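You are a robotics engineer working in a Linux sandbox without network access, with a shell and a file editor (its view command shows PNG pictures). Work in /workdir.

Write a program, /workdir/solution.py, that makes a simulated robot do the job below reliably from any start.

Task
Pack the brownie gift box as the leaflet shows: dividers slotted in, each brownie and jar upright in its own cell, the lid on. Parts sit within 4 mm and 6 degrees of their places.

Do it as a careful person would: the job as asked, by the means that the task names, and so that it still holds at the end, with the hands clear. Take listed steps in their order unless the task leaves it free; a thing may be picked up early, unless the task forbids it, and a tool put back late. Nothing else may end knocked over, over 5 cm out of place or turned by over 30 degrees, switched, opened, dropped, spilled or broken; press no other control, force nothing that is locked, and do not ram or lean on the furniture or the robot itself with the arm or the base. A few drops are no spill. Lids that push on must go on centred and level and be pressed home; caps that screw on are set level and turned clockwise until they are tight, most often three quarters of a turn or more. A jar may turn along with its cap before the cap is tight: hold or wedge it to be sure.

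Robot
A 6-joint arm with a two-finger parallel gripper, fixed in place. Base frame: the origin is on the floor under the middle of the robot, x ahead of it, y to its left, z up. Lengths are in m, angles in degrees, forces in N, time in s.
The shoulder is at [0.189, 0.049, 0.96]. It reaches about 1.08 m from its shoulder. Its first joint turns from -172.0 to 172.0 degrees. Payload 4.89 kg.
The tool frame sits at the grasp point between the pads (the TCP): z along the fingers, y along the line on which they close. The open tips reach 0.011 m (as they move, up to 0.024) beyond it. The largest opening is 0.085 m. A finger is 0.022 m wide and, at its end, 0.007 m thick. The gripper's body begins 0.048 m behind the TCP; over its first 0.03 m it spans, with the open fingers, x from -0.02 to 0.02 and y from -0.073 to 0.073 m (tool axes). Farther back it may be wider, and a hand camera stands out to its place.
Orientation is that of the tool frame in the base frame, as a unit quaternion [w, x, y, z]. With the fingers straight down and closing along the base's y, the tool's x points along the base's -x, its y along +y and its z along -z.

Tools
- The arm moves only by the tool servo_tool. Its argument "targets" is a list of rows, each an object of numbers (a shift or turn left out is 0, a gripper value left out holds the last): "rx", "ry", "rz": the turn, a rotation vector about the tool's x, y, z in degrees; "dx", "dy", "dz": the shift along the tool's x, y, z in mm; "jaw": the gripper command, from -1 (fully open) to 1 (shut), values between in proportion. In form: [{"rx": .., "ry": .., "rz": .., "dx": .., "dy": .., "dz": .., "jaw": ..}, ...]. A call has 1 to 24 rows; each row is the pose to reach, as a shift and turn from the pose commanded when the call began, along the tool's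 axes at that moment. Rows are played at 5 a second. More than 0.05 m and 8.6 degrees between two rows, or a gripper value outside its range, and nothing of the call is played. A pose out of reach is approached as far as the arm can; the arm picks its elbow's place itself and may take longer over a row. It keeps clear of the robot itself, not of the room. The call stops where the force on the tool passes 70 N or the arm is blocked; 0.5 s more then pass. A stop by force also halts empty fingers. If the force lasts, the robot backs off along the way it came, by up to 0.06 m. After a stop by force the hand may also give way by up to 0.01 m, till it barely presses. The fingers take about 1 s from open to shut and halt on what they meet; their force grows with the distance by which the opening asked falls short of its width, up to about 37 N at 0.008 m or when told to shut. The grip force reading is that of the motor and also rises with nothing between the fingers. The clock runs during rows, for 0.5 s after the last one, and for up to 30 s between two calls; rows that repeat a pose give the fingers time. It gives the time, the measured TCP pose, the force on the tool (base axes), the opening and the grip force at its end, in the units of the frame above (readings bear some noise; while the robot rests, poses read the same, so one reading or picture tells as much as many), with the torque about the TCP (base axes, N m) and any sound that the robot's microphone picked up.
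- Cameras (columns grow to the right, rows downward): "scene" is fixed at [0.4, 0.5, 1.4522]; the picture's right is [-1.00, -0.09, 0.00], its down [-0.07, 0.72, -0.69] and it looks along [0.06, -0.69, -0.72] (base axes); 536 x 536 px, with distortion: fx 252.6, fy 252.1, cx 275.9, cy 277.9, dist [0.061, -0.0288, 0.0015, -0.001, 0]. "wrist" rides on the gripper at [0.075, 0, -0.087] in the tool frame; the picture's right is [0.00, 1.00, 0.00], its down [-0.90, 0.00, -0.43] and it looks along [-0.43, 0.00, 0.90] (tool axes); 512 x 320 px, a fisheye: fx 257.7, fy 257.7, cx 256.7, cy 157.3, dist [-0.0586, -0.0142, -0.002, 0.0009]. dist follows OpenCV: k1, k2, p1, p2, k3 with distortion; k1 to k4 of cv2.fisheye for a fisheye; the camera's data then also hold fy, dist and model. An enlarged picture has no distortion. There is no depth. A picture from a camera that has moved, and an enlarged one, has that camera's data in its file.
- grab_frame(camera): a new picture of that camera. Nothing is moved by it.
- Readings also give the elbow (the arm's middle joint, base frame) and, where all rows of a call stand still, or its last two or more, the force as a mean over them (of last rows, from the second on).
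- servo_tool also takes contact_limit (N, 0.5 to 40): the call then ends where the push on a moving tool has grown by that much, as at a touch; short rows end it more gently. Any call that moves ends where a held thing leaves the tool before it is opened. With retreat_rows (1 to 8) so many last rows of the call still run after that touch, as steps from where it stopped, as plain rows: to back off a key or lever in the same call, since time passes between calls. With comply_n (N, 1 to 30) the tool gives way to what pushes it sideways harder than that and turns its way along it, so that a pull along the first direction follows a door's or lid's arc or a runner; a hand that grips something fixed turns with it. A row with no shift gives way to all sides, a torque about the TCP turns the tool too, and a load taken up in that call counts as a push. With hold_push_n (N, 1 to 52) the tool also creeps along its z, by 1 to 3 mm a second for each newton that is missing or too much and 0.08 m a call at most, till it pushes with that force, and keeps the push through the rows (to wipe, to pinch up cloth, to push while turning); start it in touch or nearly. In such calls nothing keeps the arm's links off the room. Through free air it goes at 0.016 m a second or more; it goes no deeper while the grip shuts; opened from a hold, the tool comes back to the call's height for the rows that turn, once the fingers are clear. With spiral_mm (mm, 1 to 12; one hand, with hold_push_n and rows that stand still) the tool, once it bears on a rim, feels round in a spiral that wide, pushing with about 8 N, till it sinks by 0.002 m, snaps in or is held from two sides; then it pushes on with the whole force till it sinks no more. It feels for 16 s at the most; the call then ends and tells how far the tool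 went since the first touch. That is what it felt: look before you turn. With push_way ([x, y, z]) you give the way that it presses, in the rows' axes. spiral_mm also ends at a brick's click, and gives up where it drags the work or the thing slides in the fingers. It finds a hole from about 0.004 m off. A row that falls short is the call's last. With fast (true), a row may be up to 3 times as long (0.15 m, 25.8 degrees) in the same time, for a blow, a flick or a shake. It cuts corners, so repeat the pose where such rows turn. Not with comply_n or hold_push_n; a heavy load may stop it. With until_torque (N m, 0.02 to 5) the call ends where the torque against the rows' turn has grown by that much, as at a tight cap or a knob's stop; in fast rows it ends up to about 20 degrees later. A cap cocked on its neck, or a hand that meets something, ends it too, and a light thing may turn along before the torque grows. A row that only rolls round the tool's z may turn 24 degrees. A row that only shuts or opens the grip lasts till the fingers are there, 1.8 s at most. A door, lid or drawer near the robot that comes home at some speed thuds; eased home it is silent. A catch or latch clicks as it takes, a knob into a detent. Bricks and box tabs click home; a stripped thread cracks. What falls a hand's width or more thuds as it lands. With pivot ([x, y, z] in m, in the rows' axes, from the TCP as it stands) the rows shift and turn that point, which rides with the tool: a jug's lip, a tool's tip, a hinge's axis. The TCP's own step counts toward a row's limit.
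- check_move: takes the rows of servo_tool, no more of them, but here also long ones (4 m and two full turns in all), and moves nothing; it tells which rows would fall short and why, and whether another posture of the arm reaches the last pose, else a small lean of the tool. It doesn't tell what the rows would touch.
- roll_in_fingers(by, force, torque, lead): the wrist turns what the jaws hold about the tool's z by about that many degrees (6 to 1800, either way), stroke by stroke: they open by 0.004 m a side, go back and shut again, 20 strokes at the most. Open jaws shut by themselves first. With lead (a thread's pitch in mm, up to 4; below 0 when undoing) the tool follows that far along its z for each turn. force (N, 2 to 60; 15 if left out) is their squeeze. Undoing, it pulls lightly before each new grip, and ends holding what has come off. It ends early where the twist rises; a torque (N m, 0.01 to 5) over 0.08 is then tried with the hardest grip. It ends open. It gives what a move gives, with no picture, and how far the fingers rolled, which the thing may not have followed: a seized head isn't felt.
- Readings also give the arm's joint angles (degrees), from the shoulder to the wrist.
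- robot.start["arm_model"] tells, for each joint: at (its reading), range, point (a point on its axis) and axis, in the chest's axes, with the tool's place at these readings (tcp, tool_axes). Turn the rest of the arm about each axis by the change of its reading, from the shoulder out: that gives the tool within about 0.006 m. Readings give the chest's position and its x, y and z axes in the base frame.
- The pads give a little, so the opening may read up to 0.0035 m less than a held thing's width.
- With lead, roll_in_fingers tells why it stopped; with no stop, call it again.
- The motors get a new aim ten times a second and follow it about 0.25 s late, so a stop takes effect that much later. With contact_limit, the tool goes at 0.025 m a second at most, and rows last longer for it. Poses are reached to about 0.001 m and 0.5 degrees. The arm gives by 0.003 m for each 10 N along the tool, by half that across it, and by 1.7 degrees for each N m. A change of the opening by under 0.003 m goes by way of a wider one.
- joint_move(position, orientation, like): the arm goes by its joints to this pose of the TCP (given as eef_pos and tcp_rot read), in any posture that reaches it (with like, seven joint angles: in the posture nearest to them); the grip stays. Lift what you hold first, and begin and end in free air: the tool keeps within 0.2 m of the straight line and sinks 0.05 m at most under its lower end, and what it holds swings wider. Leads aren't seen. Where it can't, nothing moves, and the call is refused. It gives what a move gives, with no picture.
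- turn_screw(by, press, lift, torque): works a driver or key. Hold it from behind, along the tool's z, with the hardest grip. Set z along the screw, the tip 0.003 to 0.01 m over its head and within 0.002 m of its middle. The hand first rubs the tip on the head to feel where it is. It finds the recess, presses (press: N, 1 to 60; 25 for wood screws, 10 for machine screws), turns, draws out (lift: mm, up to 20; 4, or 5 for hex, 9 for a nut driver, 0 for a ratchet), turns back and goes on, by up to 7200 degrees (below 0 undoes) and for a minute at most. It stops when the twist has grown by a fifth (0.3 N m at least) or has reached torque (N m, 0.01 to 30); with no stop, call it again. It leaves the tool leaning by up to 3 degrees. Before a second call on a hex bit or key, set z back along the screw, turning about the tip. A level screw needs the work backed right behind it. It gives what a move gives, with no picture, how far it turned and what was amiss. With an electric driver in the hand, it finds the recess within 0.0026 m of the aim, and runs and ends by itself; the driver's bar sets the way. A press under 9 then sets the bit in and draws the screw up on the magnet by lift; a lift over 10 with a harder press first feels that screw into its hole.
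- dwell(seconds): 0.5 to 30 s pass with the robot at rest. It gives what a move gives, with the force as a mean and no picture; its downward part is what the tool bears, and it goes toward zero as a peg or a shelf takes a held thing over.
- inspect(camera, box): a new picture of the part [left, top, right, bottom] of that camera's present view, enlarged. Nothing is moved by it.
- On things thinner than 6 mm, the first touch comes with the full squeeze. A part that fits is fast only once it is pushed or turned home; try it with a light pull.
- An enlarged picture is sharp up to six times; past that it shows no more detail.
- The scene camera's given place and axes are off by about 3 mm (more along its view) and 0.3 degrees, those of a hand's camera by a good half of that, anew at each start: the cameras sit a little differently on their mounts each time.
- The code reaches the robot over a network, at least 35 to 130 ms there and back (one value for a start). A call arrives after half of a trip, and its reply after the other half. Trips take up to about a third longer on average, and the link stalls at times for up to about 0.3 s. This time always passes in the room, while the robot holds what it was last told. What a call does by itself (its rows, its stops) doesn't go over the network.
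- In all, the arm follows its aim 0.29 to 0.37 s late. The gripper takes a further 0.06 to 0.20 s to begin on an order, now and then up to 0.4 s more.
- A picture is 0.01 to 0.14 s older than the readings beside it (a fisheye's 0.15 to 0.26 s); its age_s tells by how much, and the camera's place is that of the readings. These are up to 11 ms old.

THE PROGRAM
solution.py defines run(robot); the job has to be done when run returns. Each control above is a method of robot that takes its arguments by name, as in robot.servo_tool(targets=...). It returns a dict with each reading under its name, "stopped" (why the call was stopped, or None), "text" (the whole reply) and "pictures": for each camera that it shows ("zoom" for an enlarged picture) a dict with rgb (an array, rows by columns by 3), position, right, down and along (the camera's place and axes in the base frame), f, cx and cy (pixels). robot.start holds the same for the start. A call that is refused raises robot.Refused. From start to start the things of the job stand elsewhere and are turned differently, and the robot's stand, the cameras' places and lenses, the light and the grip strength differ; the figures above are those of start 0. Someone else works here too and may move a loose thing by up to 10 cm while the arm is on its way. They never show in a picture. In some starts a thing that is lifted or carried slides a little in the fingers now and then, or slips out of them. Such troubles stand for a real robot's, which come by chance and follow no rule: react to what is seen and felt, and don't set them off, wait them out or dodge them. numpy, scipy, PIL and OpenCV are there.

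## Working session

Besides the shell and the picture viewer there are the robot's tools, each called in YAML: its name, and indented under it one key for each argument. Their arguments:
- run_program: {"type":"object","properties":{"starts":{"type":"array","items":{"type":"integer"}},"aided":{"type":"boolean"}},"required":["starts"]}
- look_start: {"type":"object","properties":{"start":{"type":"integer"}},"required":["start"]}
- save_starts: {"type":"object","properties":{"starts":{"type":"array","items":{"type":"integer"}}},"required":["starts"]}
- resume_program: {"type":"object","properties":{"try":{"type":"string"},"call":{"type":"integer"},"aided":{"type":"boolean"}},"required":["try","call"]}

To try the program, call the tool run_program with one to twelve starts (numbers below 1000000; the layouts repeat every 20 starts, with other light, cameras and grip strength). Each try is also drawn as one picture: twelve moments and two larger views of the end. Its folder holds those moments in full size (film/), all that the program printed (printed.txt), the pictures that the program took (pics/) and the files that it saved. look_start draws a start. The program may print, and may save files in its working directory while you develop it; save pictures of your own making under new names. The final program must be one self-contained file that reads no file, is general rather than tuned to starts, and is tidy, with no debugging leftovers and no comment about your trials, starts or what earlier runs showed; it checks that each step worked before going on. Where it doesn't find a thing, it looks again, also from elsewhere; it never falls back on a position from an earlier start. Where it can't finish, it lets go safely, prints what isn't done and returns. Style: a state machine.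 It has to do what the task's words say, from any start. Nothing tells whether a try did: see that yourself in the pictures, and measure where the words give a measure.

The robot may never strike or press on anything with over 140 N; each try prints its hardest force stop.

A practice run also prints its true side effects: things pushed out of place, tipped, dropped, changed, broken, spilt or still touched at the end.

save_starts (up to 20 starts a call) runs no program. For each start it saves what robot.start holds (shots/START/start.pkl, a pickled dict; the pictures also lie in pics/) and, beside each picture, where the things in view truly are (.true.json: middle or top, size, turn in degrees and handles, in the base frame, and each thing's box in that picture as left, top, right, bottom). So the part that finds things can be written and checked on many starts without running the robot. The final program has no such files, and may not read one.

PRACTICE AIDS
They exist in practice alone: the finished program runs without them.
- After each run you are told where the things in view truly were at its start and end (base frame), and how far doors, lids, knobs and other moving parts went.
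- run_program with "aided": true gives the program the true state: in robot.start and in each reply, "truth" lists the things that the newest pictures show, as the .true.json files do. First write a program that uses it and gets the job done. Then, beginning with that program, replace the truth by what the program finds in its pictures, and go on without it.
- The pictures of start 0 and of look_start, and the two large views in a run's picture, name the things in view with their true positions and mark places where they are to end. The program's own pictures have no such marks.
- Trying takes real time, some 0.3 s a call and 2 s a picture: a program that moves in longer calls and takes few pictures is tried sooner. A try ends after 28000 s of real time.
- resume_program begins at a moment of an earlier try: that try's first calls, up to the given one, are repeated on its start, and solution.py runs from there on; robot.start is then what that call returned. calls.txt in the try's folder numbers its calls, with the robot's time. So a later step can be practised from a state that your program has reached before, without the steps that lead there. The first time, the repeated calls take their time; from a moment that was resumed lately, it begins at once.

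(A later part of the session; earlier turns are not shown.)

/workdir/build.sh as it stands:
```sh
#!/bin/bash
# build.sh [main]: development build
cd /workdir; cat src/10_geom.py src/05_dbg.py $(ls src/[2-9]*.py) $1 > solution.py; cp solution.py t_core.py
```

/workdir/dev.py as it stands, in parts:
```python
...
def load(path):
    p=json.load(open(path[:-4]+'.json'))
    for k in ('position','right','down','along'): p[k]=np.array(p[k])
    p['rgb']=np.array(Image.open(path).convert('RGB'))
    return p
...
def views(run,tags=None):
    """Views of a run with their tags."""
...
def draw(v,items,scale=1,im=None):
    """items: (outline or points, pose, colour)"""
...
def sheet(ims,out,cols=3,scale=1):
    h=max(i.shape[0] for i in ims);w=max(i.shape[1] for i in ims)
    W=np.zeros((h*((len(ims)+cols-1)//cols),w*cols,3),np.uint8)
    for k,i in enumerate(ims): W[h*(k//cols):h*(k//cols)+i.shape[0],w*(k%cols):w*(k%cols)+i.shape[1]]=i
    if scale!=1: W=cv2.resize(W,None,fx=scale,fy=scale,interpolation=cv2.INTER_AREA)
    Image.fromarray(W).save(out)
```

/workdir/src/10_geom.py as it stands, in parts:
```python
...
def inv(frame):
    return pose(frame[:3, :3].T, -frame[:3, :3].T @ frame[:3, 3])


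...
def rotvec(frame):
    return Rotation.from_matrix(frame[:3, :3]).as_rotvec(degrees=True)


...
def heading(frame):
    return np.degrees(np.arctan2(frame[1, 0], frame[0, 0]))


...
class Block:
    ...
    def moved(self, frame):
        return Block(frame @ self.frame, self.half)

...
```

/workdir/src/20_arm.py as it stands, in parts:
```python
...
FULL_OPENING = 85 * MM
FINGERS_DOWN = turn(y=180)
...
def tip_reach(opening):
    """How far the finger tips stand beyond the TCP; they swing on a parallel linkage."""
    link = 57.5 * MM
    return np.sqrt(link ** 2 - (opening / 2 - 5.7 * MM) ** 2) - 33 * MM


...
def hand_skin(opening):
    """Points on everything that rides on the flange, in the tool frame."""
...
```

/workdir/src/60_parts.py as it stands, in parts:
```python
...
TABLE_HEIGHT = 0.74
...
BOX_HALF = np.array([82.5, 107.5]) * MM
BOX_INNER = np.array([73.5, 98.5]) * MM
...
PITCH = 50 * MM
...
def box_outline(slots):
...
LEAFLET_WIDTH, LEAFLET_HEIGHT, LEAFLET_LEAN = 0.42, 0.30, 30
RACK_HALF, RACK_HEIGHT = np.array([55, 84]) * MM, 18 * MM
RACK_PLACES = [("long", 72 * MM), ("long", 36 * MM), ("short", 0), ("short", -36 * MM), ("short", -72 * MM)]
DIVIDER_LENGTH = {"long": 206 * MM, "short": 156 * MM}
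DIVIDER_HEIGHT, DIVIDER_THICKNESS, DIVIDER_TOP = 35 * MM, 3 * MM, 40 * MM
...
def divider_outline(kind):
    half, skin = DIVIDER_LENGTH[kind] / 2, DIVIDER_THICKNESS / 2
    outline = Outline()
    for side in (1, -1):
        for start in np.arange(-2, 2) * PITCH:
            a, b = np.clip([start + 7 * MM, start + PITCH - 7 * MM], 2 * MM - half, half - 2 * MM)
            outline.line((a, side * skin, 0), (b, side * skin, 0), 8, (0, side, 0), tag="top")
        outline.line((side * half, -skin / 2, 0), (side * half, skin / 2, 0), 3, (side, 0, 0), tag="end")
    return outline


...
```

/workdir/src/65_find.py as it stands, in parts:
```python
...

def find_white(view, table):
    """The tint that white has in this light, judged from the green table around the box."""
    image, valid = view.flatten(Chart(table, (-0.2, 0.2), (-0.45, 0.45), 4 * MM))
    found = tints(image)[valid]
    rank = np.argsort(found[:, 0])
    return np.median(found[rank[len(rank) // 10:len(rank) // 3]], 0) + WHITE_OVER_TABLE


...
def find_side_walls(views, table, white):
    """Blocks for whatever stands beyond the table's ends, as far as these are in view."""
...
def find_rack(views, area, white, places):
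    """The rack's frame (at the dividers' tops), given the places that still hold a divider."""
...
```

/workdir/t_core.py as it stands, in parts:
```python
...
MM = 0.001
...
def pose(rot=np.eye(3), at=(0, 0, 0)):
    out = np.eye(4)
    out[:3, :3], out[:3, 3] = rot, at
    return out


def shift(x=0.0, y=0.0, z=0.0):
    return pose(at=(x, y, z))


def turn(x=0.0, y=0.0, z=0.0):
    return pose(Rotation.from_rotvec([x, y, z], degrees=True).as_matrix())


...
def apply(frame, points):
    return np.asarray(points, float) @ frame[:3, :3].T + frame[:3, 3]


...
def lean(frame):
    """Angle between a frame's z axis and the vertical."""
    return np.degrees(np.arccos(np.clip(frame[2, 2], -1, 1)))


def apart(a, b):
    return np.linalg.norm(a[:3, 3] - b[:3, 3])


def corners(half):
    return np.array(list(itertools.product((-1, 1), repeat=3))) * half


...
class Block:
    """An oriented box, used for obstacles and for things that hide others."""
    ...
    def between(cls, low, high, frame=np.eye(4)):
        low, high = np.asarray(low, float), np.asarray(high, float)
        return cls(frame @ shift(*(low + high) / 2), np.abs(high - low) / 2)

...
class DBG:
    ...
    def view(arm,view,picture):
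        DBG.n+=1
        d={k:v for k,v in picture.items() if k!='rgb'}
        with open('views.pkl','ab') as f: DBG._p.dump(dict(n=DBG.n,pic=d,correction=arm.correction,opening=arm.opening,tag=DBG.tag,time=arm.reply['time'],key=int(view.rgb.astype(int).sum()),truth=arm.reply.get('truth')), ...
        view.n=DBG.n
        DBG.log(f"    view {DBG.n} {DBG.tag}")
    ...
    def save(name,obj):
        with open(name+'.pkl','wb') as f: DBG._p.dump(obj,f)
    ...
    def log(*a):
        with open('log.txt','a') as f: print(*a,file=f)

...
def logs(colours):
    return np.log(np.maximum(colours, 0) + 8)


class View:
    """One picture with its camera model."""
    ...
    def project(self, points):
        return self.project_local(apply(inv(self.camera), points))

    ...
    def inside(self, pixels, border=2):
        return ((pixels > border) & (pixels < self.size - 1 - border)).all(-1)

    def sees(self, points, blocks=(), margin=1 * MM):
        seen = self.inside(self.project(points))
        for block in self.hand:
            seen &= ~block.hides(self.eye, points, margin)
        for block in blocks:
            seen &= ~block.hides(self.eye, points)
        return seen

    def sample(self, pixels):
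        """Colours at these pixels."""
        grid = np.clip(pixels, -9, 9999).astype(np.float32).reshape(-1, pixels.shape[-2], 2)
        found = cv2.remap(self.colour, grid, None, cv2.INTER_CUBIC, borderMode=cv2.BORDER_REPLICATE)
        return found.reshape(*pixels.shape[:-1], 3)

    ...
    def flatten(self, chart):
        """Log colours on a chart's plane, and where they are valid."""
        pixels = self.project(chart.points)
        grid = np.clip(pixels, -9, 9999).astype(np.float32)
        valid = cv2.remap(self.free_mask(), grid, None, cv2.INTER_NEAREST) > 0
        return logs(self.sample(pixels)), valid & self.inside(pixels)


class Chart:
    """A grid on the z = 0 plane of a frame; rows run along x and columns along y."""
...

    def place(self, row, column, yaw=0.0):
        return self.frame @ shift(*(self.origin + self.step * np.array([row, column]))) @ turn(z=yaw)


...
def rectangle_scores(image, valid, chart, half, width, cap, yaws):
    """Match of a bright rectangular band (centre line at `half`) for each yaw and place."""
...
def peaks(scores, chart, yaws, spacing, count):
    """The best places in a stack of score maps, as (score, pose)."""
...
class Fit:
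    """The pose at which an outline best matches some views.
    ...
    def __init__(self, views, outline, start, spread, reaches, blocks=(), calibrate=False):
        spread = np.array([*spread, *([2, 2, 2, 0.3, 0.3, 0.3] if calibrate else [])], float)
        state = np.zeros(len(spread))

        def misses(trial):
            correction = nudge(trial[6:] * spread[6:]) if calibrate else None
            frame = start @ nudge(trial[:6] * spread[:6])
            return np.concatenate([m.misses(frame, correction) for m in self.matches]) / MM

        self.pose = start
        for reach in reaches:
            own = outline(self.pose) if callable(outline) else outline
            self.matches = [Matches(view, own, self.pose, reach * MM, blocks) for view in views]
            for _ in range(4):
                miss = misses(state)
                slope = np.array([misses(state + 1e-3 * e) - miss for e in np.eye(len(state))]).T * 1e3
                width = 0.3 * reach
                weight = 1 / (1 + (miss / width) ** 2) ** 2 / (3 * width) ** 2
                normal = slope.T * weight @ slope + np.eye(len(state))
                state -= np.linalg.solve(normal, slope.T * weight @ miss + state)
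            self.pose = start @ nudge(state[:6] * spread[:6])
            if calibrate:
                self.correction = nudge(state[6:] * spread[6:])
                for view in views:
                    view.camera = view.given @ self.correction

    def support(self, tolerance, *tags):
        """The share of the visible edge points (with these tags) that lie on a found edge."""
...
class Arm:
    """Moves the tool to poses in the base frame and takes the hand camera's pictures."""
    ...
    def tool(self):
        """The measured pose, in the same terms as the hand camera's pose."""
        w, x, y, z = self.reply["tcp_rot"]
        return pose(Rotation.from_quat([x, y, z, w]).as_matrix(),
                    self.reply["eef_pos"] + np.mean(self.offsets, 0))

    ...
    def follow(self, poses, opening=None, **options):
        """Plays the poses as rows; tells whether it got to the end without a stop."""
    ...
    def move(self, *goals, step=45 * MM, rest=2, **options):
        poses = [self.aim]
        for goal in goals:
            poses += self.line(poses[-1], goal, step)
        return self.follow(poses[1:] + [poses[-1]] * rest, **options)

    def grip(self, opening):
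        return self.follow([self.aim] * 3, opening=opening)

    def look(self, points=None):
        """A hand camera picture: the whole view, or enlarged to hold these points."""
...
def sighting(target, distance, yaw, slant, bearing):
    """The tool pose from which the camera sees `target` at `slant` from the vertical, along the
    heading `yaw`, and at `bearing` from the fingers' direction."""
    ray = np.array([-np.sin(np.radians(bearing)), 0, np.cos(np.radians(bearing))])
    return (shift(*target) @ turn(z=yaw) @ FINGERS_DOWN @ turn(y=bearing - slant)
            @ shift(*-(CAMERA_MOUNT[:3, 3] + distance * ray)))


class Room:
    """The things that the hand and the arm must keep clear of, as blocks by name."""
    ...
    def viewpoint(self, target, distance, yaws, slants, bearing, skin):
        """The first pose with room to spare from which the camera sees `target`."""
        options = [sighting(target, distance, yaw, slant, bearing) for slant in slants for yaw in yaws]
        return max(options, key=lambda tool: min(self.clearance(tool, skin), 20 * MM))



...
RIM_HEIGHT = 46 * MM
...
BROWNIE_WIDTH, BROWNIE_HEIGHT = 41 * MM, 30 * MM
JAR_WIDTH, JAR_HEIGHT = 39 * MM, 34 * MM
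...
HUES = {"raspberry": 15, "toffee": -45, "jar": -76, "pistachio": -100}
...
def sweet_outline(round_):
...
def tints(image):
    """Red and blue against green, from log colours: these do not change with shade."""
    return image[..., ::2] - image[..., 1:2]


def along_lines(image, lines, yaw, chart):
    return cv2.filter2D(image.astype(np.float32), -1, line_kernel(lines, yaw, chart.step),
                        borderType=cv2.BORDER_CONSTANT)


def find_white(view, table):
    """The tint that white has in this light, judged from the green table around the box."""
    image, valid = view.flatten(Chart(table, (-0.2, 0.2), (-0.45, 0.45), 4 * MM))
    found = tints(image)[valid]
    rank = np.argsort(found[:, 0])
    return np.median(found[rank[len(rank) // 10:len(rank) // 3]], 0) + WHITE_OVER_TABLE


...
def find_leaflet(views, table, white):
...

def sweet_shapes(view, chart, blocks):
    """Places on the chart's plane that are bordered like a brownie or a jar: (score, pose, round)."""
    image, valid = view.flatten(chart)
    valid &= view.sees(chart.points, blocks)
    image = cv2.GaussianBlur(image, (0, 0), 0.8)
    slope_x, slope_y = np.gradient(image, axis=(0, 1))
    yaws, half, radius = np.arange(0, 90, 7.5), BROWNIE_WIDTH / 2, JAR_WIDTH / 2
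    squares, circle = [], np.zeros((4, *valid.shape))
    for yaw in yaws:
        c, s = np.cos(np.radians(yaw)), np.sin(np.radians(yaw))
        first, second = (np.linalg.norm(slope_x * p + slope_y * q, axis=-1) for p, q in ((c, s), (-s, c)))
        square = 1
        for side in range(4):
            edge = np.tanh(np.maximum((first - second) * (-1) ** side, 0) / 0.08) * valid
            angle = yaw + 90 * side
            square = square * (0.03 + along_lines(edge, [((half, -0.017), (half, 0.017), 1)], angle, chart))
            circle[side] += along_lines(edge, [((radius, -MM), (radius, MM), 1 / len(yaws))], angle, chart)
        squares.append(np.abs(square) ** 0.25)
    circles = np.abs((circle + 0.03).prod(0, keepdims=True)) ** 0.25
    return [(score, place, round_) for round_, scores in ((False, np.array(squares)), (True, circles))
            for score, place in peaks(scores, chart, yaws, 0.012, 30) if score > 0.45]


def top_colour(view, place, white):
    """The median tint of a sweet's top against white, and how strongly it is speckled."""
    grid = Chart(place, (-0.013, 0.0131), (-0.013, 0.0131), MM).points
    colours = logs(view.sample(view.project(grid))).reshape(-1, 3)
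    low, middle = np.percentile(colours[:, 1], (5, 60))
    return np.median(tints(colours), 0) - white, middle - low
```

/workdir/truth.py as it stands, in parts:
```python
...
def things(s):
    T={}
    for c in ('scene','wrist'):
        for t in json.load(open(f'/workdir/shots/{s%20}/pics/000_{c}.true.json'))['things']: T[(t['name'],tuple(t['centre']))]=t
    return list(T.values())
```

```bash
cd /workdir; python3 - <<'E'
p='src/40_fit.py'; s=open(p).read()
s=s.replace("/ (3 * width) ** 2","/ width ** 2")
open(p,'w').write(s)
p='src/65_find.py'; s=open(p).read()
i=s.index("def sweet_shapes")
s=s[:i]+'''def sweet_shapes(view, chart, blocks):
    """Places on the chart's plane that are bordered like a brownie or a jar: (score, pose, round)."""
    chart = chart.seen_in(view)
    if chart is None:
        return []
    image, valid = view.flatten(chart)
    valid &= view.sees(chart.points, blocks)
    slope_x, slope_y = np.gradient(cv2.GaussianBlur(image, (0, 0), 0.8), axis=(0, 1))
    yaws, half, radius = np.arange(0, 90, 7.5), BROWNIE_WIDTH / 2, JAR_WIDTH / 2
    squares, arcs = [], np.zeros((4, *valid.shape))
    for yaw in yaws:
        c, s = np.cos(np.radians(yaw)), np.sin(np.radians(yaw))
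        first, second = (np.sqrt(np.square(slope_x * p + slope_y * q) @ np.ones(3)) for p, q in ((c, s), (-s, c)))
        square = 1
        for side in range(4):
            edge, angle = np.tanh(np.maximum((first - second) * (-1) ** side, 0) / 0.08) * valid, yaw + 90 * side
            square = square * (0.03 + along_lines(edge, [((half, -0.017), (half, 0.017), 1)], angle, chart))
            arcs[side] += along_lines(edge, [((radius, -MM), (radius, MM), 1 / len(yaws))], angle, chart)
        squares.append(square)
    stacks = {False: np.array(squares), True: (arcs + 0.03).prod(0, keepdims=True)}
    return [(score, place, round_) for round_, scores in stacks.items()
            for score, place in peaks(np.abs(scores) ** 0.25, chart, yaws, 0.012, 25) if score > 0.55]


def top_looks(view, place, white):
    """Hue and saturation of a sweet's top, and how strongly it is speckled."""
    grid = Chart(place, (-0.015, 0.0151), (-0.015, 0.0151), MM).points
    colours = logs(view.sample(view.project(grid)))
    red, blue = np.median(tints(colours), (0, 1)) - white
    slopes = np.reshape(np.gradient(cv2.GaussianBlur(colours[..., 1], (0, 0), 0.8)), (2, -1))
    speckle = np.sqrt(np.linalg.eigvalsh(np.cov(slopes))[0])
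    return np.degrees(np.arctan2(blue, red)), np.hypot(red, blue), speckle


def sweet_kind(views, place, round_, white, blocks):
    """Names a sweet by the view in which glare bleaches it least."""
    top = apply(place, corners([0.012, 0.012, 0]))
    looks = [top_looks(view, place, white) for view in views if view.sees(top, blocks).all()]
    if not looks:
        return None
    hue, saturation, speckle = max(looks, key=lambda look: look[1])
    kind = min(HUES, key=lambda name: abs(hue - HUES[name]))
    if not round_ and saturation < 0.3 and -92 < hue < -55 and speckle > 0.03:
        return "blondie"
    if saturation > 0.2 and abs(hue - HUES[kind]) < 18 and round_ == (kind == "jar"):
        return kind if speckle > 0.015 or round_ else None
    return None


class Sweet:
    """A brownie or a jar, with the pose of its top."""

    def __init__(self, kind, place):
        self.kind, self.pose = kind, place
        self.round = kind == "jar"
        self.width, self.height = (JAR_WIDTH, JAR_HEIGHT) if self.round else (BROWNIE_WIDTH, BROWNIE_HEIGHT)

    def block(self):
        half = self.width / 2
        return Block.between((-half, -half, -self.height), (half, half, 0), self.pose)


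def find_sweets(views, chart, white, blocks):
    """The sweets that stand upright, or nearly so, with their tops near the chart's plane."""
    shapes, found = [shape for view in views for shape in sweet_shapes(view, chart, blocks)], []
    for score, place, round_ in sorted(shapes, key=lambda shape: -shape[0]):
        if any(apart(place, sweet.pose) < 32 * MM for sweet in found):
            continue
        if sweet_kind(views, place, round_, white, blocks) is None:
            continue
        fit = Fit(views, sweet_outline(round_), place, (5, 5, 5, 8, 8, 5), (6, 4, 2.5, 1.5), blocks)
        kind = sweet_kind(views, fit.pose, round_, white, blocks)
        DBG.log('      shape', round(score, 2), kind, np.round(fit.pose[:3, 3], 3), round(fit.support(1, "top"), 2), round(fit.support(1, "foot"), 2))  # DBG
        if kind and fit.support(1, "top") > 0.55:
            found.append(Sweet(kind, fit.pose))
            found[-1].fit, found[-1].score = fit, score  # DBG
    return found


'''
open(p,'w').write(s)
p='src/30_view.py'; s=open(p).read()
s=s.replace('''    def place(self, row''','''    def seen_in(self, view):
        """The part of this chart that a view shows, or None."""
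        sparse = self.local[::8, ::8]
        shown = sparse[view.inside(view.project(apply(self.frame, sparse)))]
        if len(shown) < 9:
            return None
        low = np.maximum(shown.min(0) - 8 * self.step, self.local[0, 0])
        high = np.minimum(shown.max(0) + 8 * self.step, self.local[-1, -1])
        return Chart(self.frame, (low[0], high[0]), (low[1], high[1]), self.step)

    def place(self, row''')
open(p,'w').write(s)
E
./build.sh; cat > t_s.py <<'E'
from t_core import *
import dev,truth,pickle,sys,time
DBG.log=lambda *a:None
ims=[]
for run,s in (('runs/008_start8',8),('runs/008_start1',1),('runs/008_start0',0),('runs/008_start13',13)):
    box,corr=pickle.load(open(run+'/box.pkl','rb')); table=box@shift(z=-RIM_HEIGHT)
    O=dev.views(run,['overview'])[0]; V=dev.views(run,['survey'])
    white=find_white(O,table); L=find_leaflet(V,table,white)
    blocks=[Block(L@turn(y=30)@shift(.002,0,.15),(.002,.21,.15)),Block.between((-.0825,-.1075,-.04),(.0825,.1075,0),box)]
    T=[t for t in truth.things(s) if 'div' not in t['name'] and 'lid' not in t['name']]
    t0=time.time()
    S=find_sweets(V,Chart(table@shift(z=.034),(-.22,.4),(-.48,.3),.0015),white,blocks)
    print(run,len(S),round(time.time()-t0,1))
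    for w in S:
        t=min(T,key=lambda t:np.hypot(*(t['centre'][:2]-w.pose[:2,3]))); c=apply(w.pose,(0,0,-w.height/2)); e=(c-t['centre'])*1000; f=w.fit
        sp=max(top_looks(v,w.pose,white)[2] for v in V if v.sees(w.pose[None,:3,3],blocks).all())
        if np.abs(e).max()>2.2 or abs(lean(f.pose)-t['tilt'])>4 or f.support(1,'top')<.7: print('  ',w.kind,f'{w.score:.2f} top{f.support(1,"top"):.2f} foot{f.support(1,"foot"):.2f}',t['name'][:12] if np.hypot(*e[:2])<25 else '-',np.round(e).astype(int),f'tilt {lean(f.pose):.0f}/{t["tilt"]} sp {sp:.3f}')
    for v in V[1:3]: ims.append(dev.draw(v,[(sweet_outline(w.round),w.pose,(255,0,0)) for w in S]))
dev.sheet(ims,'v/a.png',4,.8)
E
python3 t_s.py
```

```text
runs/008_start8 12 6.9
   toffee 1.03 top0.84 foot0.62 toffee brown [-1  2 -2] tilt 4/8 sp 0.087
   blondie 0.98 top0.91 foot0.62 - [ 7 67 -2] tilt 5/0 sp 0.093
   blondie 0.96 top0.69 foot0.69 blondie [ 0  0 -4] tilt 5/6 sp 0.110
   jar 0.94 top0.65 foot0.53 toffee sauce [ 0 -2 -5] tilt 14/19 sp 0.024
   jar 0.94 top0.96 foot0.86 toffee sauce [-3  0 -3] tilt 4/11 sp 0.015
   raspberry 0.93 top0.55 foot0.86 raspberry br [0 0 2] tilt 5/0 sp 0.077
   raspberry 0.90 top0.79 foot0.45 raspberry br [ 0  0 -2] tilt 3/0 sp 0.083
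   pistachio 0.88 top0.78 foot0.55 pistachio br [-6  4  5] tilt 6/0 sp 0.044
   pistachio 0.87 top0.58 foot0.16 pistachio br [-10   5   5] tilt 5/0 sp 0.042
runs/008_start1 12 6.5
   toffee 1.02 top0.68 foot0.58 toffee brown [ 1 -2 -1] tilt 4/0 sp 0.086
   toffee 1.02 top0.78 foot0.70 toffee brown [ 0 -2  1] tilt 5/0 sp 0.080
   toffee 0.99 top0.93 foot0.18 toffee brown [3 3 7] tilt 14/0 sp 0.084
   toffee 0.98 top0.77 foot0.61 toffee brown [0 0 3] tilt 4/0 sp 0.094
   jar 0.98 top0.77 foot0.62 toffee sauce [-2  0 -2] tilt 6/13 sp 0.018
   jar 0.97 top0.68 foot0.92 toffee sauce [ 1 -3 -5] tilt 10/0 sp 0.015
   raspberry 0.96 top0.98 foot0.33 raspberry br [ 1  0 -3] tilt 1/0 sp 0.082
   raspberry 0.93 top1.00 foot0.55 raspberry br [ 2 -3 -4] tilt 2/0 sp 0.075
   pistachio 0.92 top0.82 foot0.55 pistachio br [ 1  1 -2] tilt 4/0 sp 0.045
   pistachio 0.91 top0.80 foot0.61 pistachio br [ 0  0 -3] tilt 10/14 sp 0.044
   blondie 0.72 top0.57 foot0.11 - [ 78 -20   0] tilt 2/0 sp 0.065
runs/008_start0 11 6.6
   toffee 1.02 top0.93 foot0.45 toffee brown [-4  2  2] tilt 3/0 sp 0.061
   toffee 1.01 top0.79 foot0.50 toffee brown [ 0 -2 -4] tilt 2/0 sp 0.073
   toffee 1.01 top0.89 foot0.24 toffee brown [ 0 -1 -4] tilt 1/0 sp 0.065
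   toffee 1.00 top0.89 foot0.00 toffee brown [ 1  2 10] tilt 3/0 sp 0.077
   blondie 1.00 top1.00 foot0.45 - [-90 -56 -12] tilt 0/0 sp 0.058
   jar 1.00 top0.88 foot0.62 toffee sauce [ 0 -2 -2] tilt 5/0 sp 0.030
   pistachio 0.96 top0.86 foot0.41 pistachio br [ 0 -1 -3] tilt 3/3 sp 0.031
   blondie 0.88 top0.85 foot0.62 blondie [ 0 -3 -2] tilt 4/0 sp 0.057
   jar 0.84 top1.00 foot1.00 toffee sauce [-1 -2 -5] tilt 9/15 sp 0.018
   pistachio 0.82 top0.75 foot0.56 pistachio br [-3 -2 -2] tilt 5/7 sp 0.047
runs/008_start13 12 7.5
   toffee 1.01 top0.75 foot0.75 toffee brown [-1 -1 -3] tilt 5/0 sp 0.089
   toffee 1.01 top0.83 foot0.35 toffee brown [ 0 -1 -3] tilt 3/0 sp 0.086
   jar 0.99 top0.65 foot0.72 toffee sauce [1 0 0] tilt 3/0 sp 0.022
   toffee 0.99 top0.96 foot0.45 toffee brown [-3  0  2] tilt 10/0 sp 0.086
   blondie 0.98 top1.00 foot0.64 - [101 -17  -5] tilt 9/0 sp 0.092
   raspberry 0.96 top0.79 foot0.56 raspberry br [ 0  1 -2] tilt 3/0 sp 0.071
   blondie 0.96 top0.91 foot0.45 blondie [-1  0 -3] tilt 3/0 sp 0.097
   jar 0.94 top0.75 foot0.47 toffee sauce [-2 -1  0] tilt 3/0 sp 0.011
   raspberry 0.91 top0.91 foot0.68 raspberry br [-2 -2 -2] tilt 5/0 sp 0.069
   pistachio 0.84 top0.90 foot0.49 pistachio br [ 1  1 -2] tilt 4/0 sp 0.041
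   pistachio 0.76 top0.89 foot0.55 pistachio br [-3  0 -8] tilt 9/0 sp 0.043
```

```bash
cd /workdir; python3 - <<'E'
p='src/65_find.py'; s=open(p).read()
s=s.replace('''def find_white(''','''def find_box(views, chart, yaws, count=1):
    """The places that best match the box's bright rim: (score, pose)."""
    scores = 0
    for view in views:
        image, valid = view.flatten(chart)
        band = rectangle_scores(image.mean(2), valid, chart, (BOX_HALF + BOX_INNER) / 2, 9 * MM, 0.15, yaws)
        scores = scores + np.maximum(band, 0)
    return peaks(scores, chart, yaws, 0.1, count)


def find_white(''')
open(p,'w').write(s)
p='src/60_parts.py'; s=open(p).read()
s=s.replace('''        for start in np.arange(-2, 2) * PITCH:
            a, b = np.clip([start + 7 * MM, start + PITCH - 7 * MM], 2 * MM - half, half - 2 * MM)
            outline''','''        for start in np.arange(-2, 2) * PITCH:
            a, b = np.clip([start + 6 * MM, start + PITCH - 6 * MM], 2 * MM - half, half - 2 * MM)
            outline''')
open(p,'w').write(s)
E
cat > src/70_bench.py <<'E'
# ---------------------------------------------------------------- the work bench

class Setback(Exception):
    """A step did not work out."""


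class Bench:
    """What is known of the table and the things on it, and the ways to look at them."""

    def __init__(self, robot):
        self.robot, self.arm = robot, Arm(robot)
        self.room = Room(self.arm)
        self.box = self.table = self.white = self.rack = self.lid = None
        self.racked, self.sweets = list(RACK_PLACES), []
        self.load = np.zeros((0, 3))

    def skin(self, opening=None):
        """Points on the hand and on what it carries."""
        return np.vstack([hand_skin(self.arm.opening if opening is None else opening), self.load])

    def go(self, goal, opening=None, skip=()):
        """Takes the hand to `goal` on a clear route."""
        widest = max(self.arm.opening, opening or 0)
        route = self.room.route(self.arm.aim, goal, self.skin(widest), skip)
        if route is None:
            raise Setback("no clear way to move")
        if not self.arm.move(*route, opening=opening):
            raise Setback("a move was cut short")

    def look_at(self, target, radius, distance=0.38, slants=(20, 30, 40, 50), yaw=0):
        outward = np.degrees(np.arctan2(*(target - self.arm.kinematics.foot)[1::-1]))
        yaws = (heading(self.box) + yaw, outward + yaw)
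        self.go(self.room.viewpoint(target, distance, yaws, slants, 14, self.skin(FULL_OPENING)), FULL_OPENING)
        return self.arm.look(target + corners([radius, radius, 0]))

    def rim_corners(self, margin):
        return apply(self.box, corners([*BOX_HALF + margin, 0]))

    def locate_box(self, views):
        """Finds the box in these views and confirms it from above."""
        chart = Chart(shift(z=TABLE_HEIGHT + RIM_HEIGHT), (-0.3, 1), (-0.9, 0.9), 4 * MM)
        for _, self.box in find_box(views, chart, np.arange(-90, 90, 3.0), 2):
            if self.box[:3, 0] @ (self.box[:3, 3] - self.arm.kinematics.foot) < 0:
                self.box = self.box @ turn(z=180)
            self.go(sighting(apply(self.box, (0.04, -0.03, 0)), 0.42, heading(self.box), 22, 18), FULL_OPENING)
            view = self.arm.look(self.rim_corners(0.03))
            chart = Chart(self.box, (-0.15, 0.15), (-0.17, 0.17), 2 * MM)
            (_, place), = find_box([view], chart, np.arange(-9, 9.1, 1.5))
            fit = Fit([view], box_outline(False), place, (5, 5, 3, 0.01, 0.01, 2), (4, 3, 1.5))
            if fit.support(1) > 0.6:
                self.set_box(fit.pose)
                return True
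        return False

    def set_box(self, box):
        self.box, self.table = box, box @ shift(z=-RIM_HEIGHT)
        self.room.hub = apply(box, (-0.04, 0, 0.1))
        self.room.things["table"] = [Block.between((-0.22, -1, -0.04), (1, 1, 0), self.table)]
        self.room.things["box"] = [Block.between((*-BOX_HALF, -RIM_HEIGHT), (*BOX_HALF, 0), box)]

    def map_fixtures(self, views, doubt):
        """Enters the walls and the leaflet, whose ends may be out by `doubt`."""
        self.room.things["walls"] = find_side_walls(views, self.table, self.white)
        leaflet = find_leaflet(views, self.table, self.white)
        if leaflet is None:
            raise Setback("the leaflet is not in view")
        half = LEAFLET_WIDTH / 2 + doubt
        self.room.things["leaflet"] = [
            Block.between((0, -half, 0), (0.01, half, LEAFLET_HEIGHT), leaflet @ turn(y=LEAFLET_LEAN)),
            Block.between((0.06, -half, 0), (0.15, half, 0.09), leaflet)]

    def calibrate(self):
        """Measures the box from four sides, together with the camera's place on its mount."""
        views = []
        for yaw, slant, bearing in ((0, 3, 15), (90, 18, 18), (-90, 18, 18), (0, 30, 18)):
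            self.go(sighting(self.box[:3, 3], 0.22, heading(self.box) + yaw, slant, bearing))
            views.append(self.arm.look(self.rim_corners(6 * MM)))
        spread = (5, 5, 5, 0.01, 0.01, 2)
        fit = Fit(views, box_outline(False), self.box, spread, (4, 3, 2), calibrate=True)
        fit = Fit(views, box_outline(True), fit.pose, spread, (1.5, 1, 0.7, 0.7), calibrate=True)
        DBG.log('CAL', round(fit.support(.3, 'rim'), 2), fit.support(.3, 'slot'), np.round(fit.pose[:3, 3] * 1000, 2), np.round(rotvec(fit.pose), 3), np.round(fit.correction[:3, 3] * 1000, 2), np.round(rotvec(fit.correction), 3))  # DBG
        DBG.save('box', (fit.pose, fit.correction))  # DBG
        if fit.support(0.5) < 0.6:
            raise Setback("the box could not be measured")
        self.arm.correction = fit.correction
        self.set_box(fit.pose)

    def enter_rack(self, rack):
        self.rack = rack
        self.room.things["rack"] = [Block.between((*-RACK_HALF, -DIVIDER_TOP), (*RACK_HALF, RACK_HEIGHT - DIVIDER_TOP), rack)]
        self.room.things["dividers"] = [divider_block(kind).moved(rack @ shift(y=y)) for kind, y in self.racked]


E
cat >> src/60_parts.py <<'E'
def divider_block(kind):
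    half = np.array([DIVIDER_LENGTH[kind], DIVIDER_THICKNESS]) / 2
    return Block.between((*-half, -DIVIDER_HEIGHT), (*half, 0))


E
cat > main_div.py <<'E'
def P(T): return f'{np.round(T[:3,3]*1000,2)} {np.round(rotvec(T),2)}'
def run(robot):
    b=Bench(robot); arm=b.arm; d=robot.start
    DBG.tag='box'
    assert b.locate_box([View(d['pictures']['scene']),View(d['pictures']['wrist'],opening=.085)])
    DBG.tag='overview'
    O=arm.look(); b.white=find_white(O,b.table); b.map_fixtures([O],.06)
    DBG.tag='cal'; b.calibrate()
    DBG.tag='rack'
    v=b.look_at(apply(b.table,(-.02,.28,0)),.2)
    sc,R=find_rack([v],b.table@shift(0,.28),b.white,b.racked); b.enter_rack(R)
    seats=[b.box@shift(x,0,-.003)@turn(z=90) for x in (-.025,.025)]+[b.box@shift(0,y,-.003) for y in (0,-.05,.05)]
    for seat in seats:
        kind,y=b.racked[0]; top=b.rack@shift(y=y)
        if top[:3,0]@b.box[:3,0]<0: top=top@turn(z=180)
        off=.025 if kind=='long' else 0
        grasp=shift(-off,0,tip_reach(.003)-.018)@FINGERS_DOWN
        b.go(shift(z=.07)@top@grasp,.03)
        DBG.tag='predivider'
        v=arm.look(apply(top,corners([.115,.03,0])))
        f=Fit([v],divider_outline(kind),top,(4,4,.3,.01,.01,2),(4,2.5,1.2,.8)); 
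        print('pre',kind,P(inv(top)@f.pose),f.support(.4,'top'),f.support(.4,'end')); top=f.pose
        arm.move(shift(z=.025)@top@grasp,opening=.016,rest=1)
        arm.move(top@grasp,contact_limit=8)
        arm.grip(0)
        held=inv(arm.tool)@top
        b.racked.pop(0); b.enter_rack(b.rack)
        arm.move(shift(z=.02)@arm.aim,shift(z=.08)@arm.aim,step=.02,rest=0)
        goal=seat@inv(held)
        b.go(shift(z=.05)@goal)
        DBG.tag='inhand'
        v=arm.look(apply(arm.tool@held,corners([.06,.03,0])+[-.04,0,0]))
        f=Fit([v],divider_outline(kind),v.tool@held,(3,2,.01,.01,.01,1),(2,1.2,.6,.4))
        print(' held',P(inv(held)@inv(v.tool)@f.pose),round(f.support(.2,'top'),2),f.support(.2,'end'),'w',arm.opening)
        held=inv(v.tool)@f.pose; goal=seat@inv(held)
        arm.move(shift(z=.041)@goal)
        print(' above',P(inv(seat)@arm.tool@held))
        ok=arm.move(shift(z=.03)@goal,step=.002,contact_limit=5)
        print(' entry',ok,P(inv(seat)@arm.tool@held),arm.force,arm.reply['ft_torque'])
        if not ok:
            DBG.tag='stuck'; arm.look(apply(arm.tool@held,corners([.11,.03,0])))
            arm.follow([arm.aim]*3,hold_push_n=10,spiral_mm=2)
            print(' spiral',P(inv(seat)@arm.tool@held),arm.force,arm.reply['text'][-300:])
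            arm.aim=arm.tool
        down=(arm.tool@held)[2,3]-seat[2,3]
        ok=arm.move(shift(z=-down-.004)@arm.aim,step=.005,contact_limit=12)
        print(' home',ok,P(inv(seat)@arm.tool@held),arm.force,arm.reply['ft_torque'])
        arm.grip(.016)
        arm.move(shift(z=.08)@arm.aim,opening=.016)
    DBG.tag='done'
    b.look_at(b.box[:3,3],.11,.25)
E
./build.sh main_div.py
```

```text
(no output)
```

run_program:
  starts: [13]

```text
start 13: the program ran to its end; ended at 167 s after 81 calls; force stops 0; side effects: none; picture: runs/009_start13/film.png
truly, at the start (base frame, m): long gold divider middle [0.522, 0.231, 0.762], turned -4.0 degrees; long gold divider middle [0.52, 0.195, 0.762], turned -4.0 degrees; short gold divider middle [0.517, 0.159, 0.762], turned -4.0 degrees; short gold divider middle [0.515, 0.123, 0.762], turned -4.0 degrees; short gold divider middle [0.512, 0.087, 0.762], turned -4.0 degrees; toffee sauce jar middle [0.781, -0.061, 0.757], turned -18.0 degrees; toffee sauce jar middle [0.607, -0.516, 0.757], turned -47.0 degrees; toffee brownie middle [0.44, -0.473, 0.755], turned -179.0 degrees; toffee brownie middle [0.449, -0.404, 0.755], turned 170.0 degrees; toffee brownie middle [0.72, -0.382, 0.761], turned -119.0 degrees; toffee brownie middle [0.443, -0.181, 0.755], turned 171.0 degrees; pistachio brownie middle [0.449, -0.077, 0.755], turned -66.0 degrees; pistachio brownie middle [0.76, -0.194, 0.755], turned -92.0 degrees; raspberry brownie middle [0.451, -0.286, 0.755], turned -171.0 degrees; raspberry brownie middle [0.765, -0.294, 0.761], turned 43.0 degrees; blondie middle [0.685, -0.474, 0.761], turned -12.0 degrees
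truly, at the end (base frame, m): long gold divider middle [0.585, -0.09, 0.765], turned 90.0 degrees; long gold divider middle [0.635, -0.091, 0.765], turned 90.0 degrees; short gold divider middle [0.611, -0.091, 0.765], turned 0.0 degrees; short gold divider middle [0.61, -0.141, 0.765], turned 0.0 degrees; short gold divider middle [0.611, -0.04, 0.765], turned 0.0 degrees; toffee sauce jar middle [0.781, -0.061, 0.757], turned -18.0 degrees; toffee sauce jar middle [0.607, -0.516, 0.757], turned -47.0 degrees; toffee brownie middle [0.44, -0.473, 0.755], turned -179.0 degrees; toffee brownie middle [0.449, -0.404, 0.755], turned 170.0 degrees; toffee brownie middle [0.72, -0.382, 0.761], turned -119.0 degrees; toffee brownie middle [0.443, -0.181, 0.755], turned 171.0 degrees; pistachio brownie middle [0.449, -0.077, 0.755], turned -66.0 degrees; pistachio brownie middle [0.76, -0.194, 0.755], turned -92.0 degrees; raspberry brownie middle [0.451, -0.286, 0.755], turned -171.0 degrees; raspberry brownie middle [0.765, -0.294, 0.761], turned 43.0 degrees; blondie middle [0.685, -0.474, 0.761], turned -12.0 degrees
pre long [0.   1.12 0.  ] [ 0.  -0.  -0.1] 0.578125 0.0
 held [ 0.   -0.08  0.  ] [-0.    0.    0.43] 1.0 0.0 w 0.0026
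 above [ 0.55 -0.21 41.15] [0.06 0.   0.16]
 entry True [-0.45 -0.1  29.45] [0.06 0.   0.16] [0.9 0.5 0.2] [-0.02, 0.03, -0.04]
 home True [-0.67  0.1  -0.41] [0.06 0.16 0.16] [-2.   1.5  9.8] [-0.07, 0.07, -0.03]
pre long [ 0.9   0.74 -0.01] [-0.   -0.   -0.24] 0.5 0.5
 held [-0.    0.03 -0.  ] [ 0.   -0.    0.04] 1.0 0.0 w 0.0027
 above [ 0.47 -0.11 40.84] [-0.07 -0.03  0.21]
 entry True [-0.33  0.39 30.24] [-0.07 -0.03  0.21] [-0.1  0.   0.1] [0.02, 0.03, -0.02]
 home True [-0.33 -0.11 -0.26] [-0.07 -0.03  0.21] [-2.3  0.9 10.7] [0.03, 0.11, 0.01]
pre short [ 0.65  0.74 -0.14] [-0.    0.    0.05] 1.0 1.0
 held [ 0.05 -0.06 -0.  ] [ 0.   -0.    0.35] 0.97 0.75 w 0.0029
 above [-0.28 -0.12 40.68] [0.12 0.12 0.18]
 entry True [2.000e-02 7.000e-02 2.968e+01] [0.12 0.12 0.18] [-1.   0.8 -0.4] [-0.04, -0.02, -0.03]
 home True [ 0.63 -0.43 -0.22] [0.12 0.01 0.18] [-2.6  0.9  9.9] [0.0, 0.04, 0.02]
pre short [0.96 0.35 0.09] [ 0.   -0.    0.24] 1.0 1.0
 held [ 0.22  0.83 -0.  ] [ 0.   -0.    0.01] 1.0 0.75 w 0.0027
 above [ 3.000e-02 -1.800e-01  4.062e+01] [-0.22 -0.   -0.31]
 entry True [3.000e-02 1.200e-01 3.042e+01] [-0.22 -0.   -0.19] [ 0.4 -0.4 -0.6] [-0.01, 0.01, 0.03]
 home False [-0.38 -0.69  0.32] [-0.22 -0.   -0.19] [-0.1  0.4  0.5] [-0.03, -0.04, 0.01]
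pre short [0.98 0.92 0.11] [ 0.   -0.    0.29] 1.0 1.0
 held [-1.36  0.04 -0.  ] [ 0.   -0.    0.13] 1.0 0.75 w 0.0027
 above [-0.54  0.26 41.34] [ 0.    0.12 -0.15]
 entry True [-0.34  0.25 30.44] [ 0.    0.12 -0.15] [-0.5  0.4  0.9] [-0.01, 0.02, 0.0]
 home True [-0.23  0.15 -0.07] [ 0.    0.   -0.15] [-2.2  0.4 10.9] [0.01, 0.0, 0.0]
```

```bash
cd /workdir; python3 - <<'E'
import dev
V=dev.views('runs/009_start13',['predivider','inhand','done'])
dev.sheet([V[i].rgb for i in (0,1,4,5,9,10)],'v/a.png',3)
E
tail -32 runs/009_start13/log.txt | cut -c1-260
```

```text
    t106.8 n10 [609.1 -90.2 819. ] err[ 0.   0.1 -0.3] F[-0.03, 0.0, -0.2] T[-0.04, -0.02, -0.03] w2.9 g37.8 {'contact_limit': 5}   
    t109.8 n11 [609.7 -90.7 789.1] err[ 0.6 -0.5  3.5] F[-2.16, 1.16, 8.98] T[0.0, 0.04, 0.02] w2.9 g37.0 {'contact_limit': 12}   
    t112.3 n3 [609.8 -90.7 789.2] err[ 0.7 -0.5  3.6] F[-0.05, 0.09, -0.06] T[0.01, -0.03, -0.02] w16.0 g0.0    
    t114.3 n6 [609.4 -89.5 865.4] err[ 0.3  0.7 -0.2] F[-0.05, 0.29, 0.32] T[0.02, -0.01, 0.03] w16.0 g0.0    
    t117.1 n10 [513.6 125.3 855.8] err[-0.3 -0.2 -0.5] F[-0.36, 0.6, -0.01] T[-0.01, -0.03, 0.04] w29.9 g0.1    
    view 14 predivider
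    t118.5 n2 [515.6 126.3 811.6] err[0.8 0.5 0.2] F[-0.5, 1.3, -0.1] T[-0.01, 0.01, 0.02] w15.7 g0.0    
    t120.7 n3 [515.4 126.4 786.6] err[0.6 0.6 0.2] F[-0.19, -0.03, 0.12] T[-0.01, -0.04, 0.03] w15.7 g0.0 {'contact_limit': 8}   
    t122.7 n3 [515.4 126.4 786.6] err[0.4 0.4 0.1] F[-0.05, -0.11, 0.05] T[0.0, 0.03, 0.01] w2.7 g38.0    
    t125.4 n9 [514.2 125.8 866.9] err[-0.8 -0.2  0.4] F[-0.1, -0.5, -0.8] T[-0.01, 0.01, 0.03] w2.7 g37.4    
    t128.4 n11 [ 610.2 -138.9  839.5] err[0.1 0.6 0. ] F[0.17, -0.18, 0.05] T[0.02, -0.02, 0.03] w2.7 g38.0    
    view 15 inhand
    t130.0 n3 [ 609.9 -140.5  830.1] err[ 0.  -0.2 -0.4] F[0.23, -0.12, -0.27] T[0.0, 0.02, 0.0] w2.7 g37.8    
    t132.8 n10 [ 609.9 -140.2  819.9] err[0.  0.1 0.4] F[0.05, 0.2, -0.12] T[-0.01, 0.01, 0.03] w2.7 g37.9 {'contact_limit': 5}   
    t135.4 n11 [ 609.5 -141.   789.8] err[-0.4 -0.7  4.6] F[-0.1, 0.4, 0.5] T[-0.03, -0.04, 0.01] w2.7 g38.2 {'contact_limit': 12}  stopped in row 10: the force on the tool changed by as much as was asked; the commanded pose now lies on the row's line, as far 
    t137.0 n3 [ 609.4 -141.   789.8] err[-0.1  0.   0. ] F[-0.06, 0.11, 0.05] T[-0.02, -0.04, 0.01] w15.8 g0.1    
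    t139.0 n6 [ 610.1 -141.3  869.4] err[ 0.6 -0.3 -0.4] F[-0.05, -0.13, 0.18] T[0.01, 0.0, -0.02] w15.8 g0.1    
    t141.8 n10 [512.7  89.8 856.1] err[ 1.2  0.2 -0.2] F[0.07, 0.41, -0.06] T[0.03, 0.0, 0.0] w30.0 g0.1    
    view 16 predivider
    t143.2 n2 [511.5  91.1 810.6] err[-1.   0.6 -0.9] F[0.7, -0.2, -0.1] T[0.04, -0.01, -0.01] w16.0 g0.0    
    t145.4 n3 [512.5  90.4 786.8] err[-0.  -0.1  0.3] F[0.27, 0.35, 0.01] T[-0.01, 0.01, 0.02] w16.0 g0.0 {'contact_limit': 8}   
    t147.4 n3 [512.5  90.4 786.8] err[-0.  -0.   0.3] F[-0.06, -0.01, -0.34] T[0.03, -0.01, 0.01] w2.7 g38.0    
    t150.0 n9 [512.1  90.4 867.6] err[-0.4 -0.   1.1] F[-0.5, 0.0, 0.5] T[-0.02, 0.0, 0.0] w2.7 g37.2    
    t152.5 n8 [608.7 -41.3 839.8] err[-0.4 -1.1  0.1] F[0.31, -0.14, 0.1] T[0.01, -0.01, 0.0] w2.7 g37.4    
    view 17 inhand
    t154.1 n3 [609.9 -40.  831. ] err[-0.5  0.2  0.3] F[-0.1, 0.13, -0.18] T[-0.01, -0.03, -0.01] w2.7 g37.1    
    t156.9 n10 [610.1 -40.  820.1] err[-0.3  0.2  0.4] F[-0.02, 0.02, -0.06] T[-0.01, 0.02, 0.0] w2.7 g37.9 {'contact_limit': 5}   
    t159.9 n11 [610.2 -40.1 789.6] err[-0.1  0.1  4.3] F[-1.93, 0.52, 10.26] T[0.01, 0.0, 0.0] w2.7 g37.2 {'contact_limit': 12}   
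    t162.3 n3 [610.3 -40.1 789.6] err[-0.   0.1  4.3] F[0.1, -0.03, 0.08] T[-0.03, 0.0, -0.01] w15.9 g0.2    
    t164.4 n6 [610.4 -39.9 865.2] err[ 0.1  0.3 -0.1] F[-0.3, -0.07, 0.25] T[0.04, 0.0, 0.01] w15.9 g0.1    
    t166.6 n7 [607.4 -89.8 941.9] err[-0.1  0.4 -0.3] F[0.02, 0.07, 0.09] T[-0.01, 0.0, -0.02] w84.9 g0.0    
    view 18 done
```

View /workdir/v/a.png

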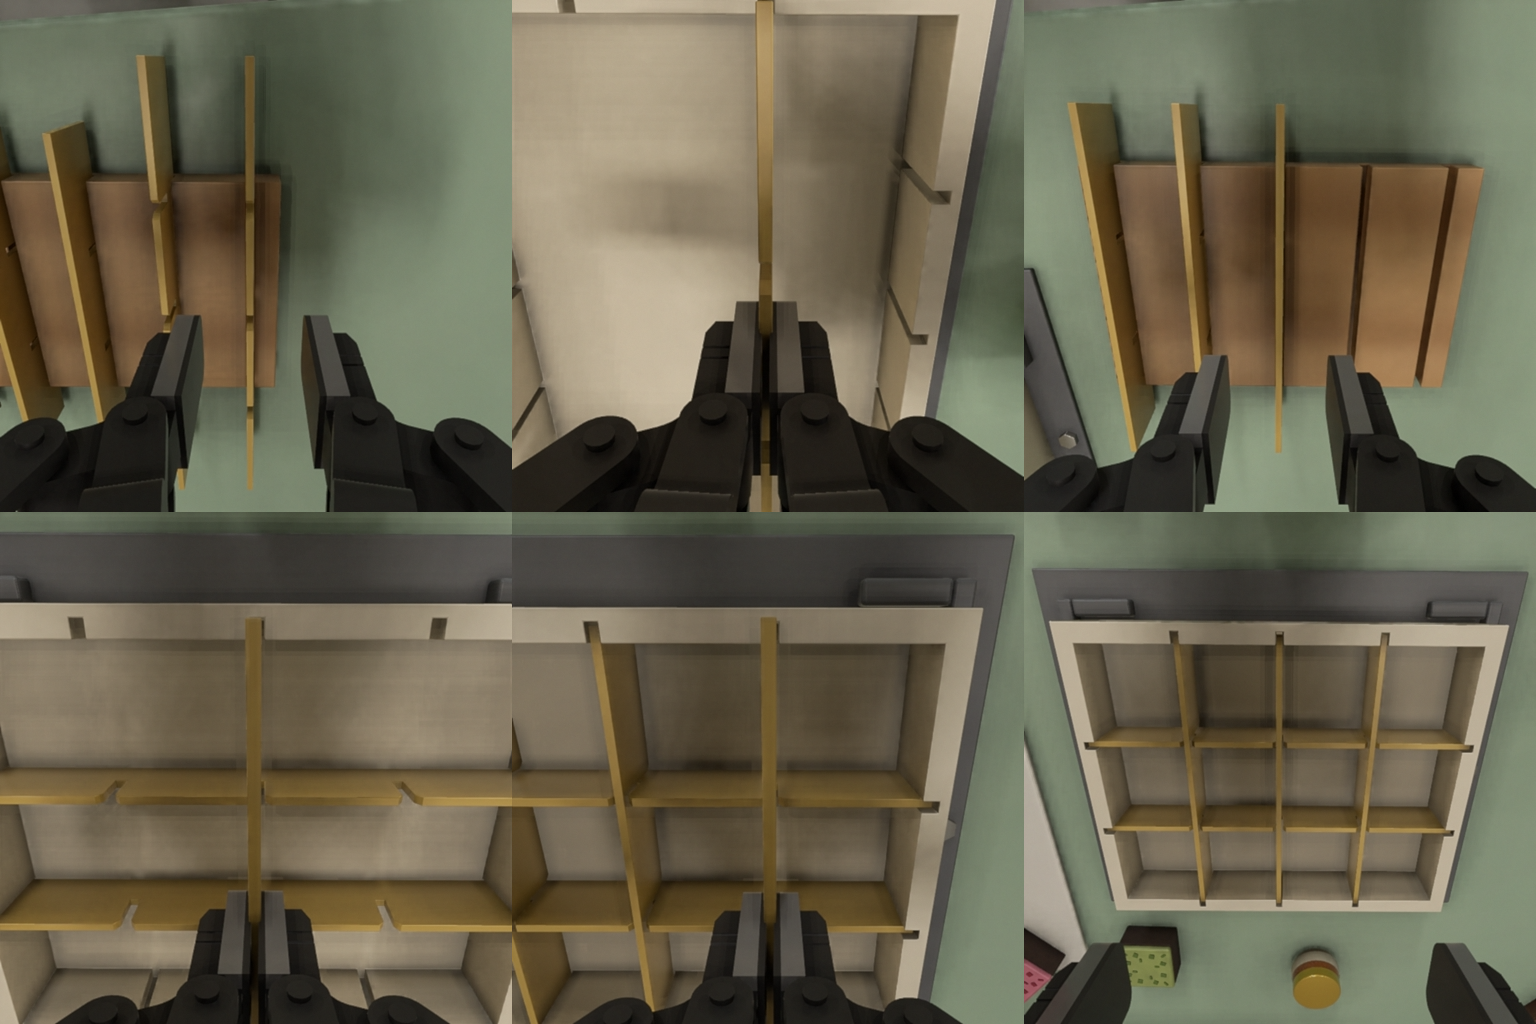

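```bash
cd /workdir; grep -o "stopped in row.*" runs/009_start13/log.txt | head -1; python3 - <<'E'
from t_core import *
import dev,pickle
V=dev.views('runs/009_start13',['predivider'])
ims=[]
for v,(x,y) in zip(V,((.522,.231),(.52,.195))):
    top=shift(x,y,.78)@turn(z=-4.3)
    f=Fit([v],divider_outline('long'),top,(4,4,1,.01,.01,2),(4,2.5,1.2,.8)); print(f.pose[:3,3],heading(f.pose),f.support(.4,'top'),f.support(.4,'end'))
    im=dev.draw(v,[(divider_outline('long'),f.pose,(255,0,0))],3); ims+= [im[100:800,600:900],im[800:1500,600:900]]
dev.sheet(ims,'v/a.png',4)
E
```

```text
stopped in row 10: the force on the tool changed by as much as was asked; the commanded pose now lies on the row's line, as far along as the tool got {'stopped in row 10': "the force on the tool changed by as much as was asked; the commanded pose now lies on the row's line, as far along as the tool got"}
[0.52186221 0.23127377 0.78002359] -3.7977314628068424 1.0 1.0
[0.520007   0.19510292 0.78007267] -3.9203694540437293 0.296875 0.0
```

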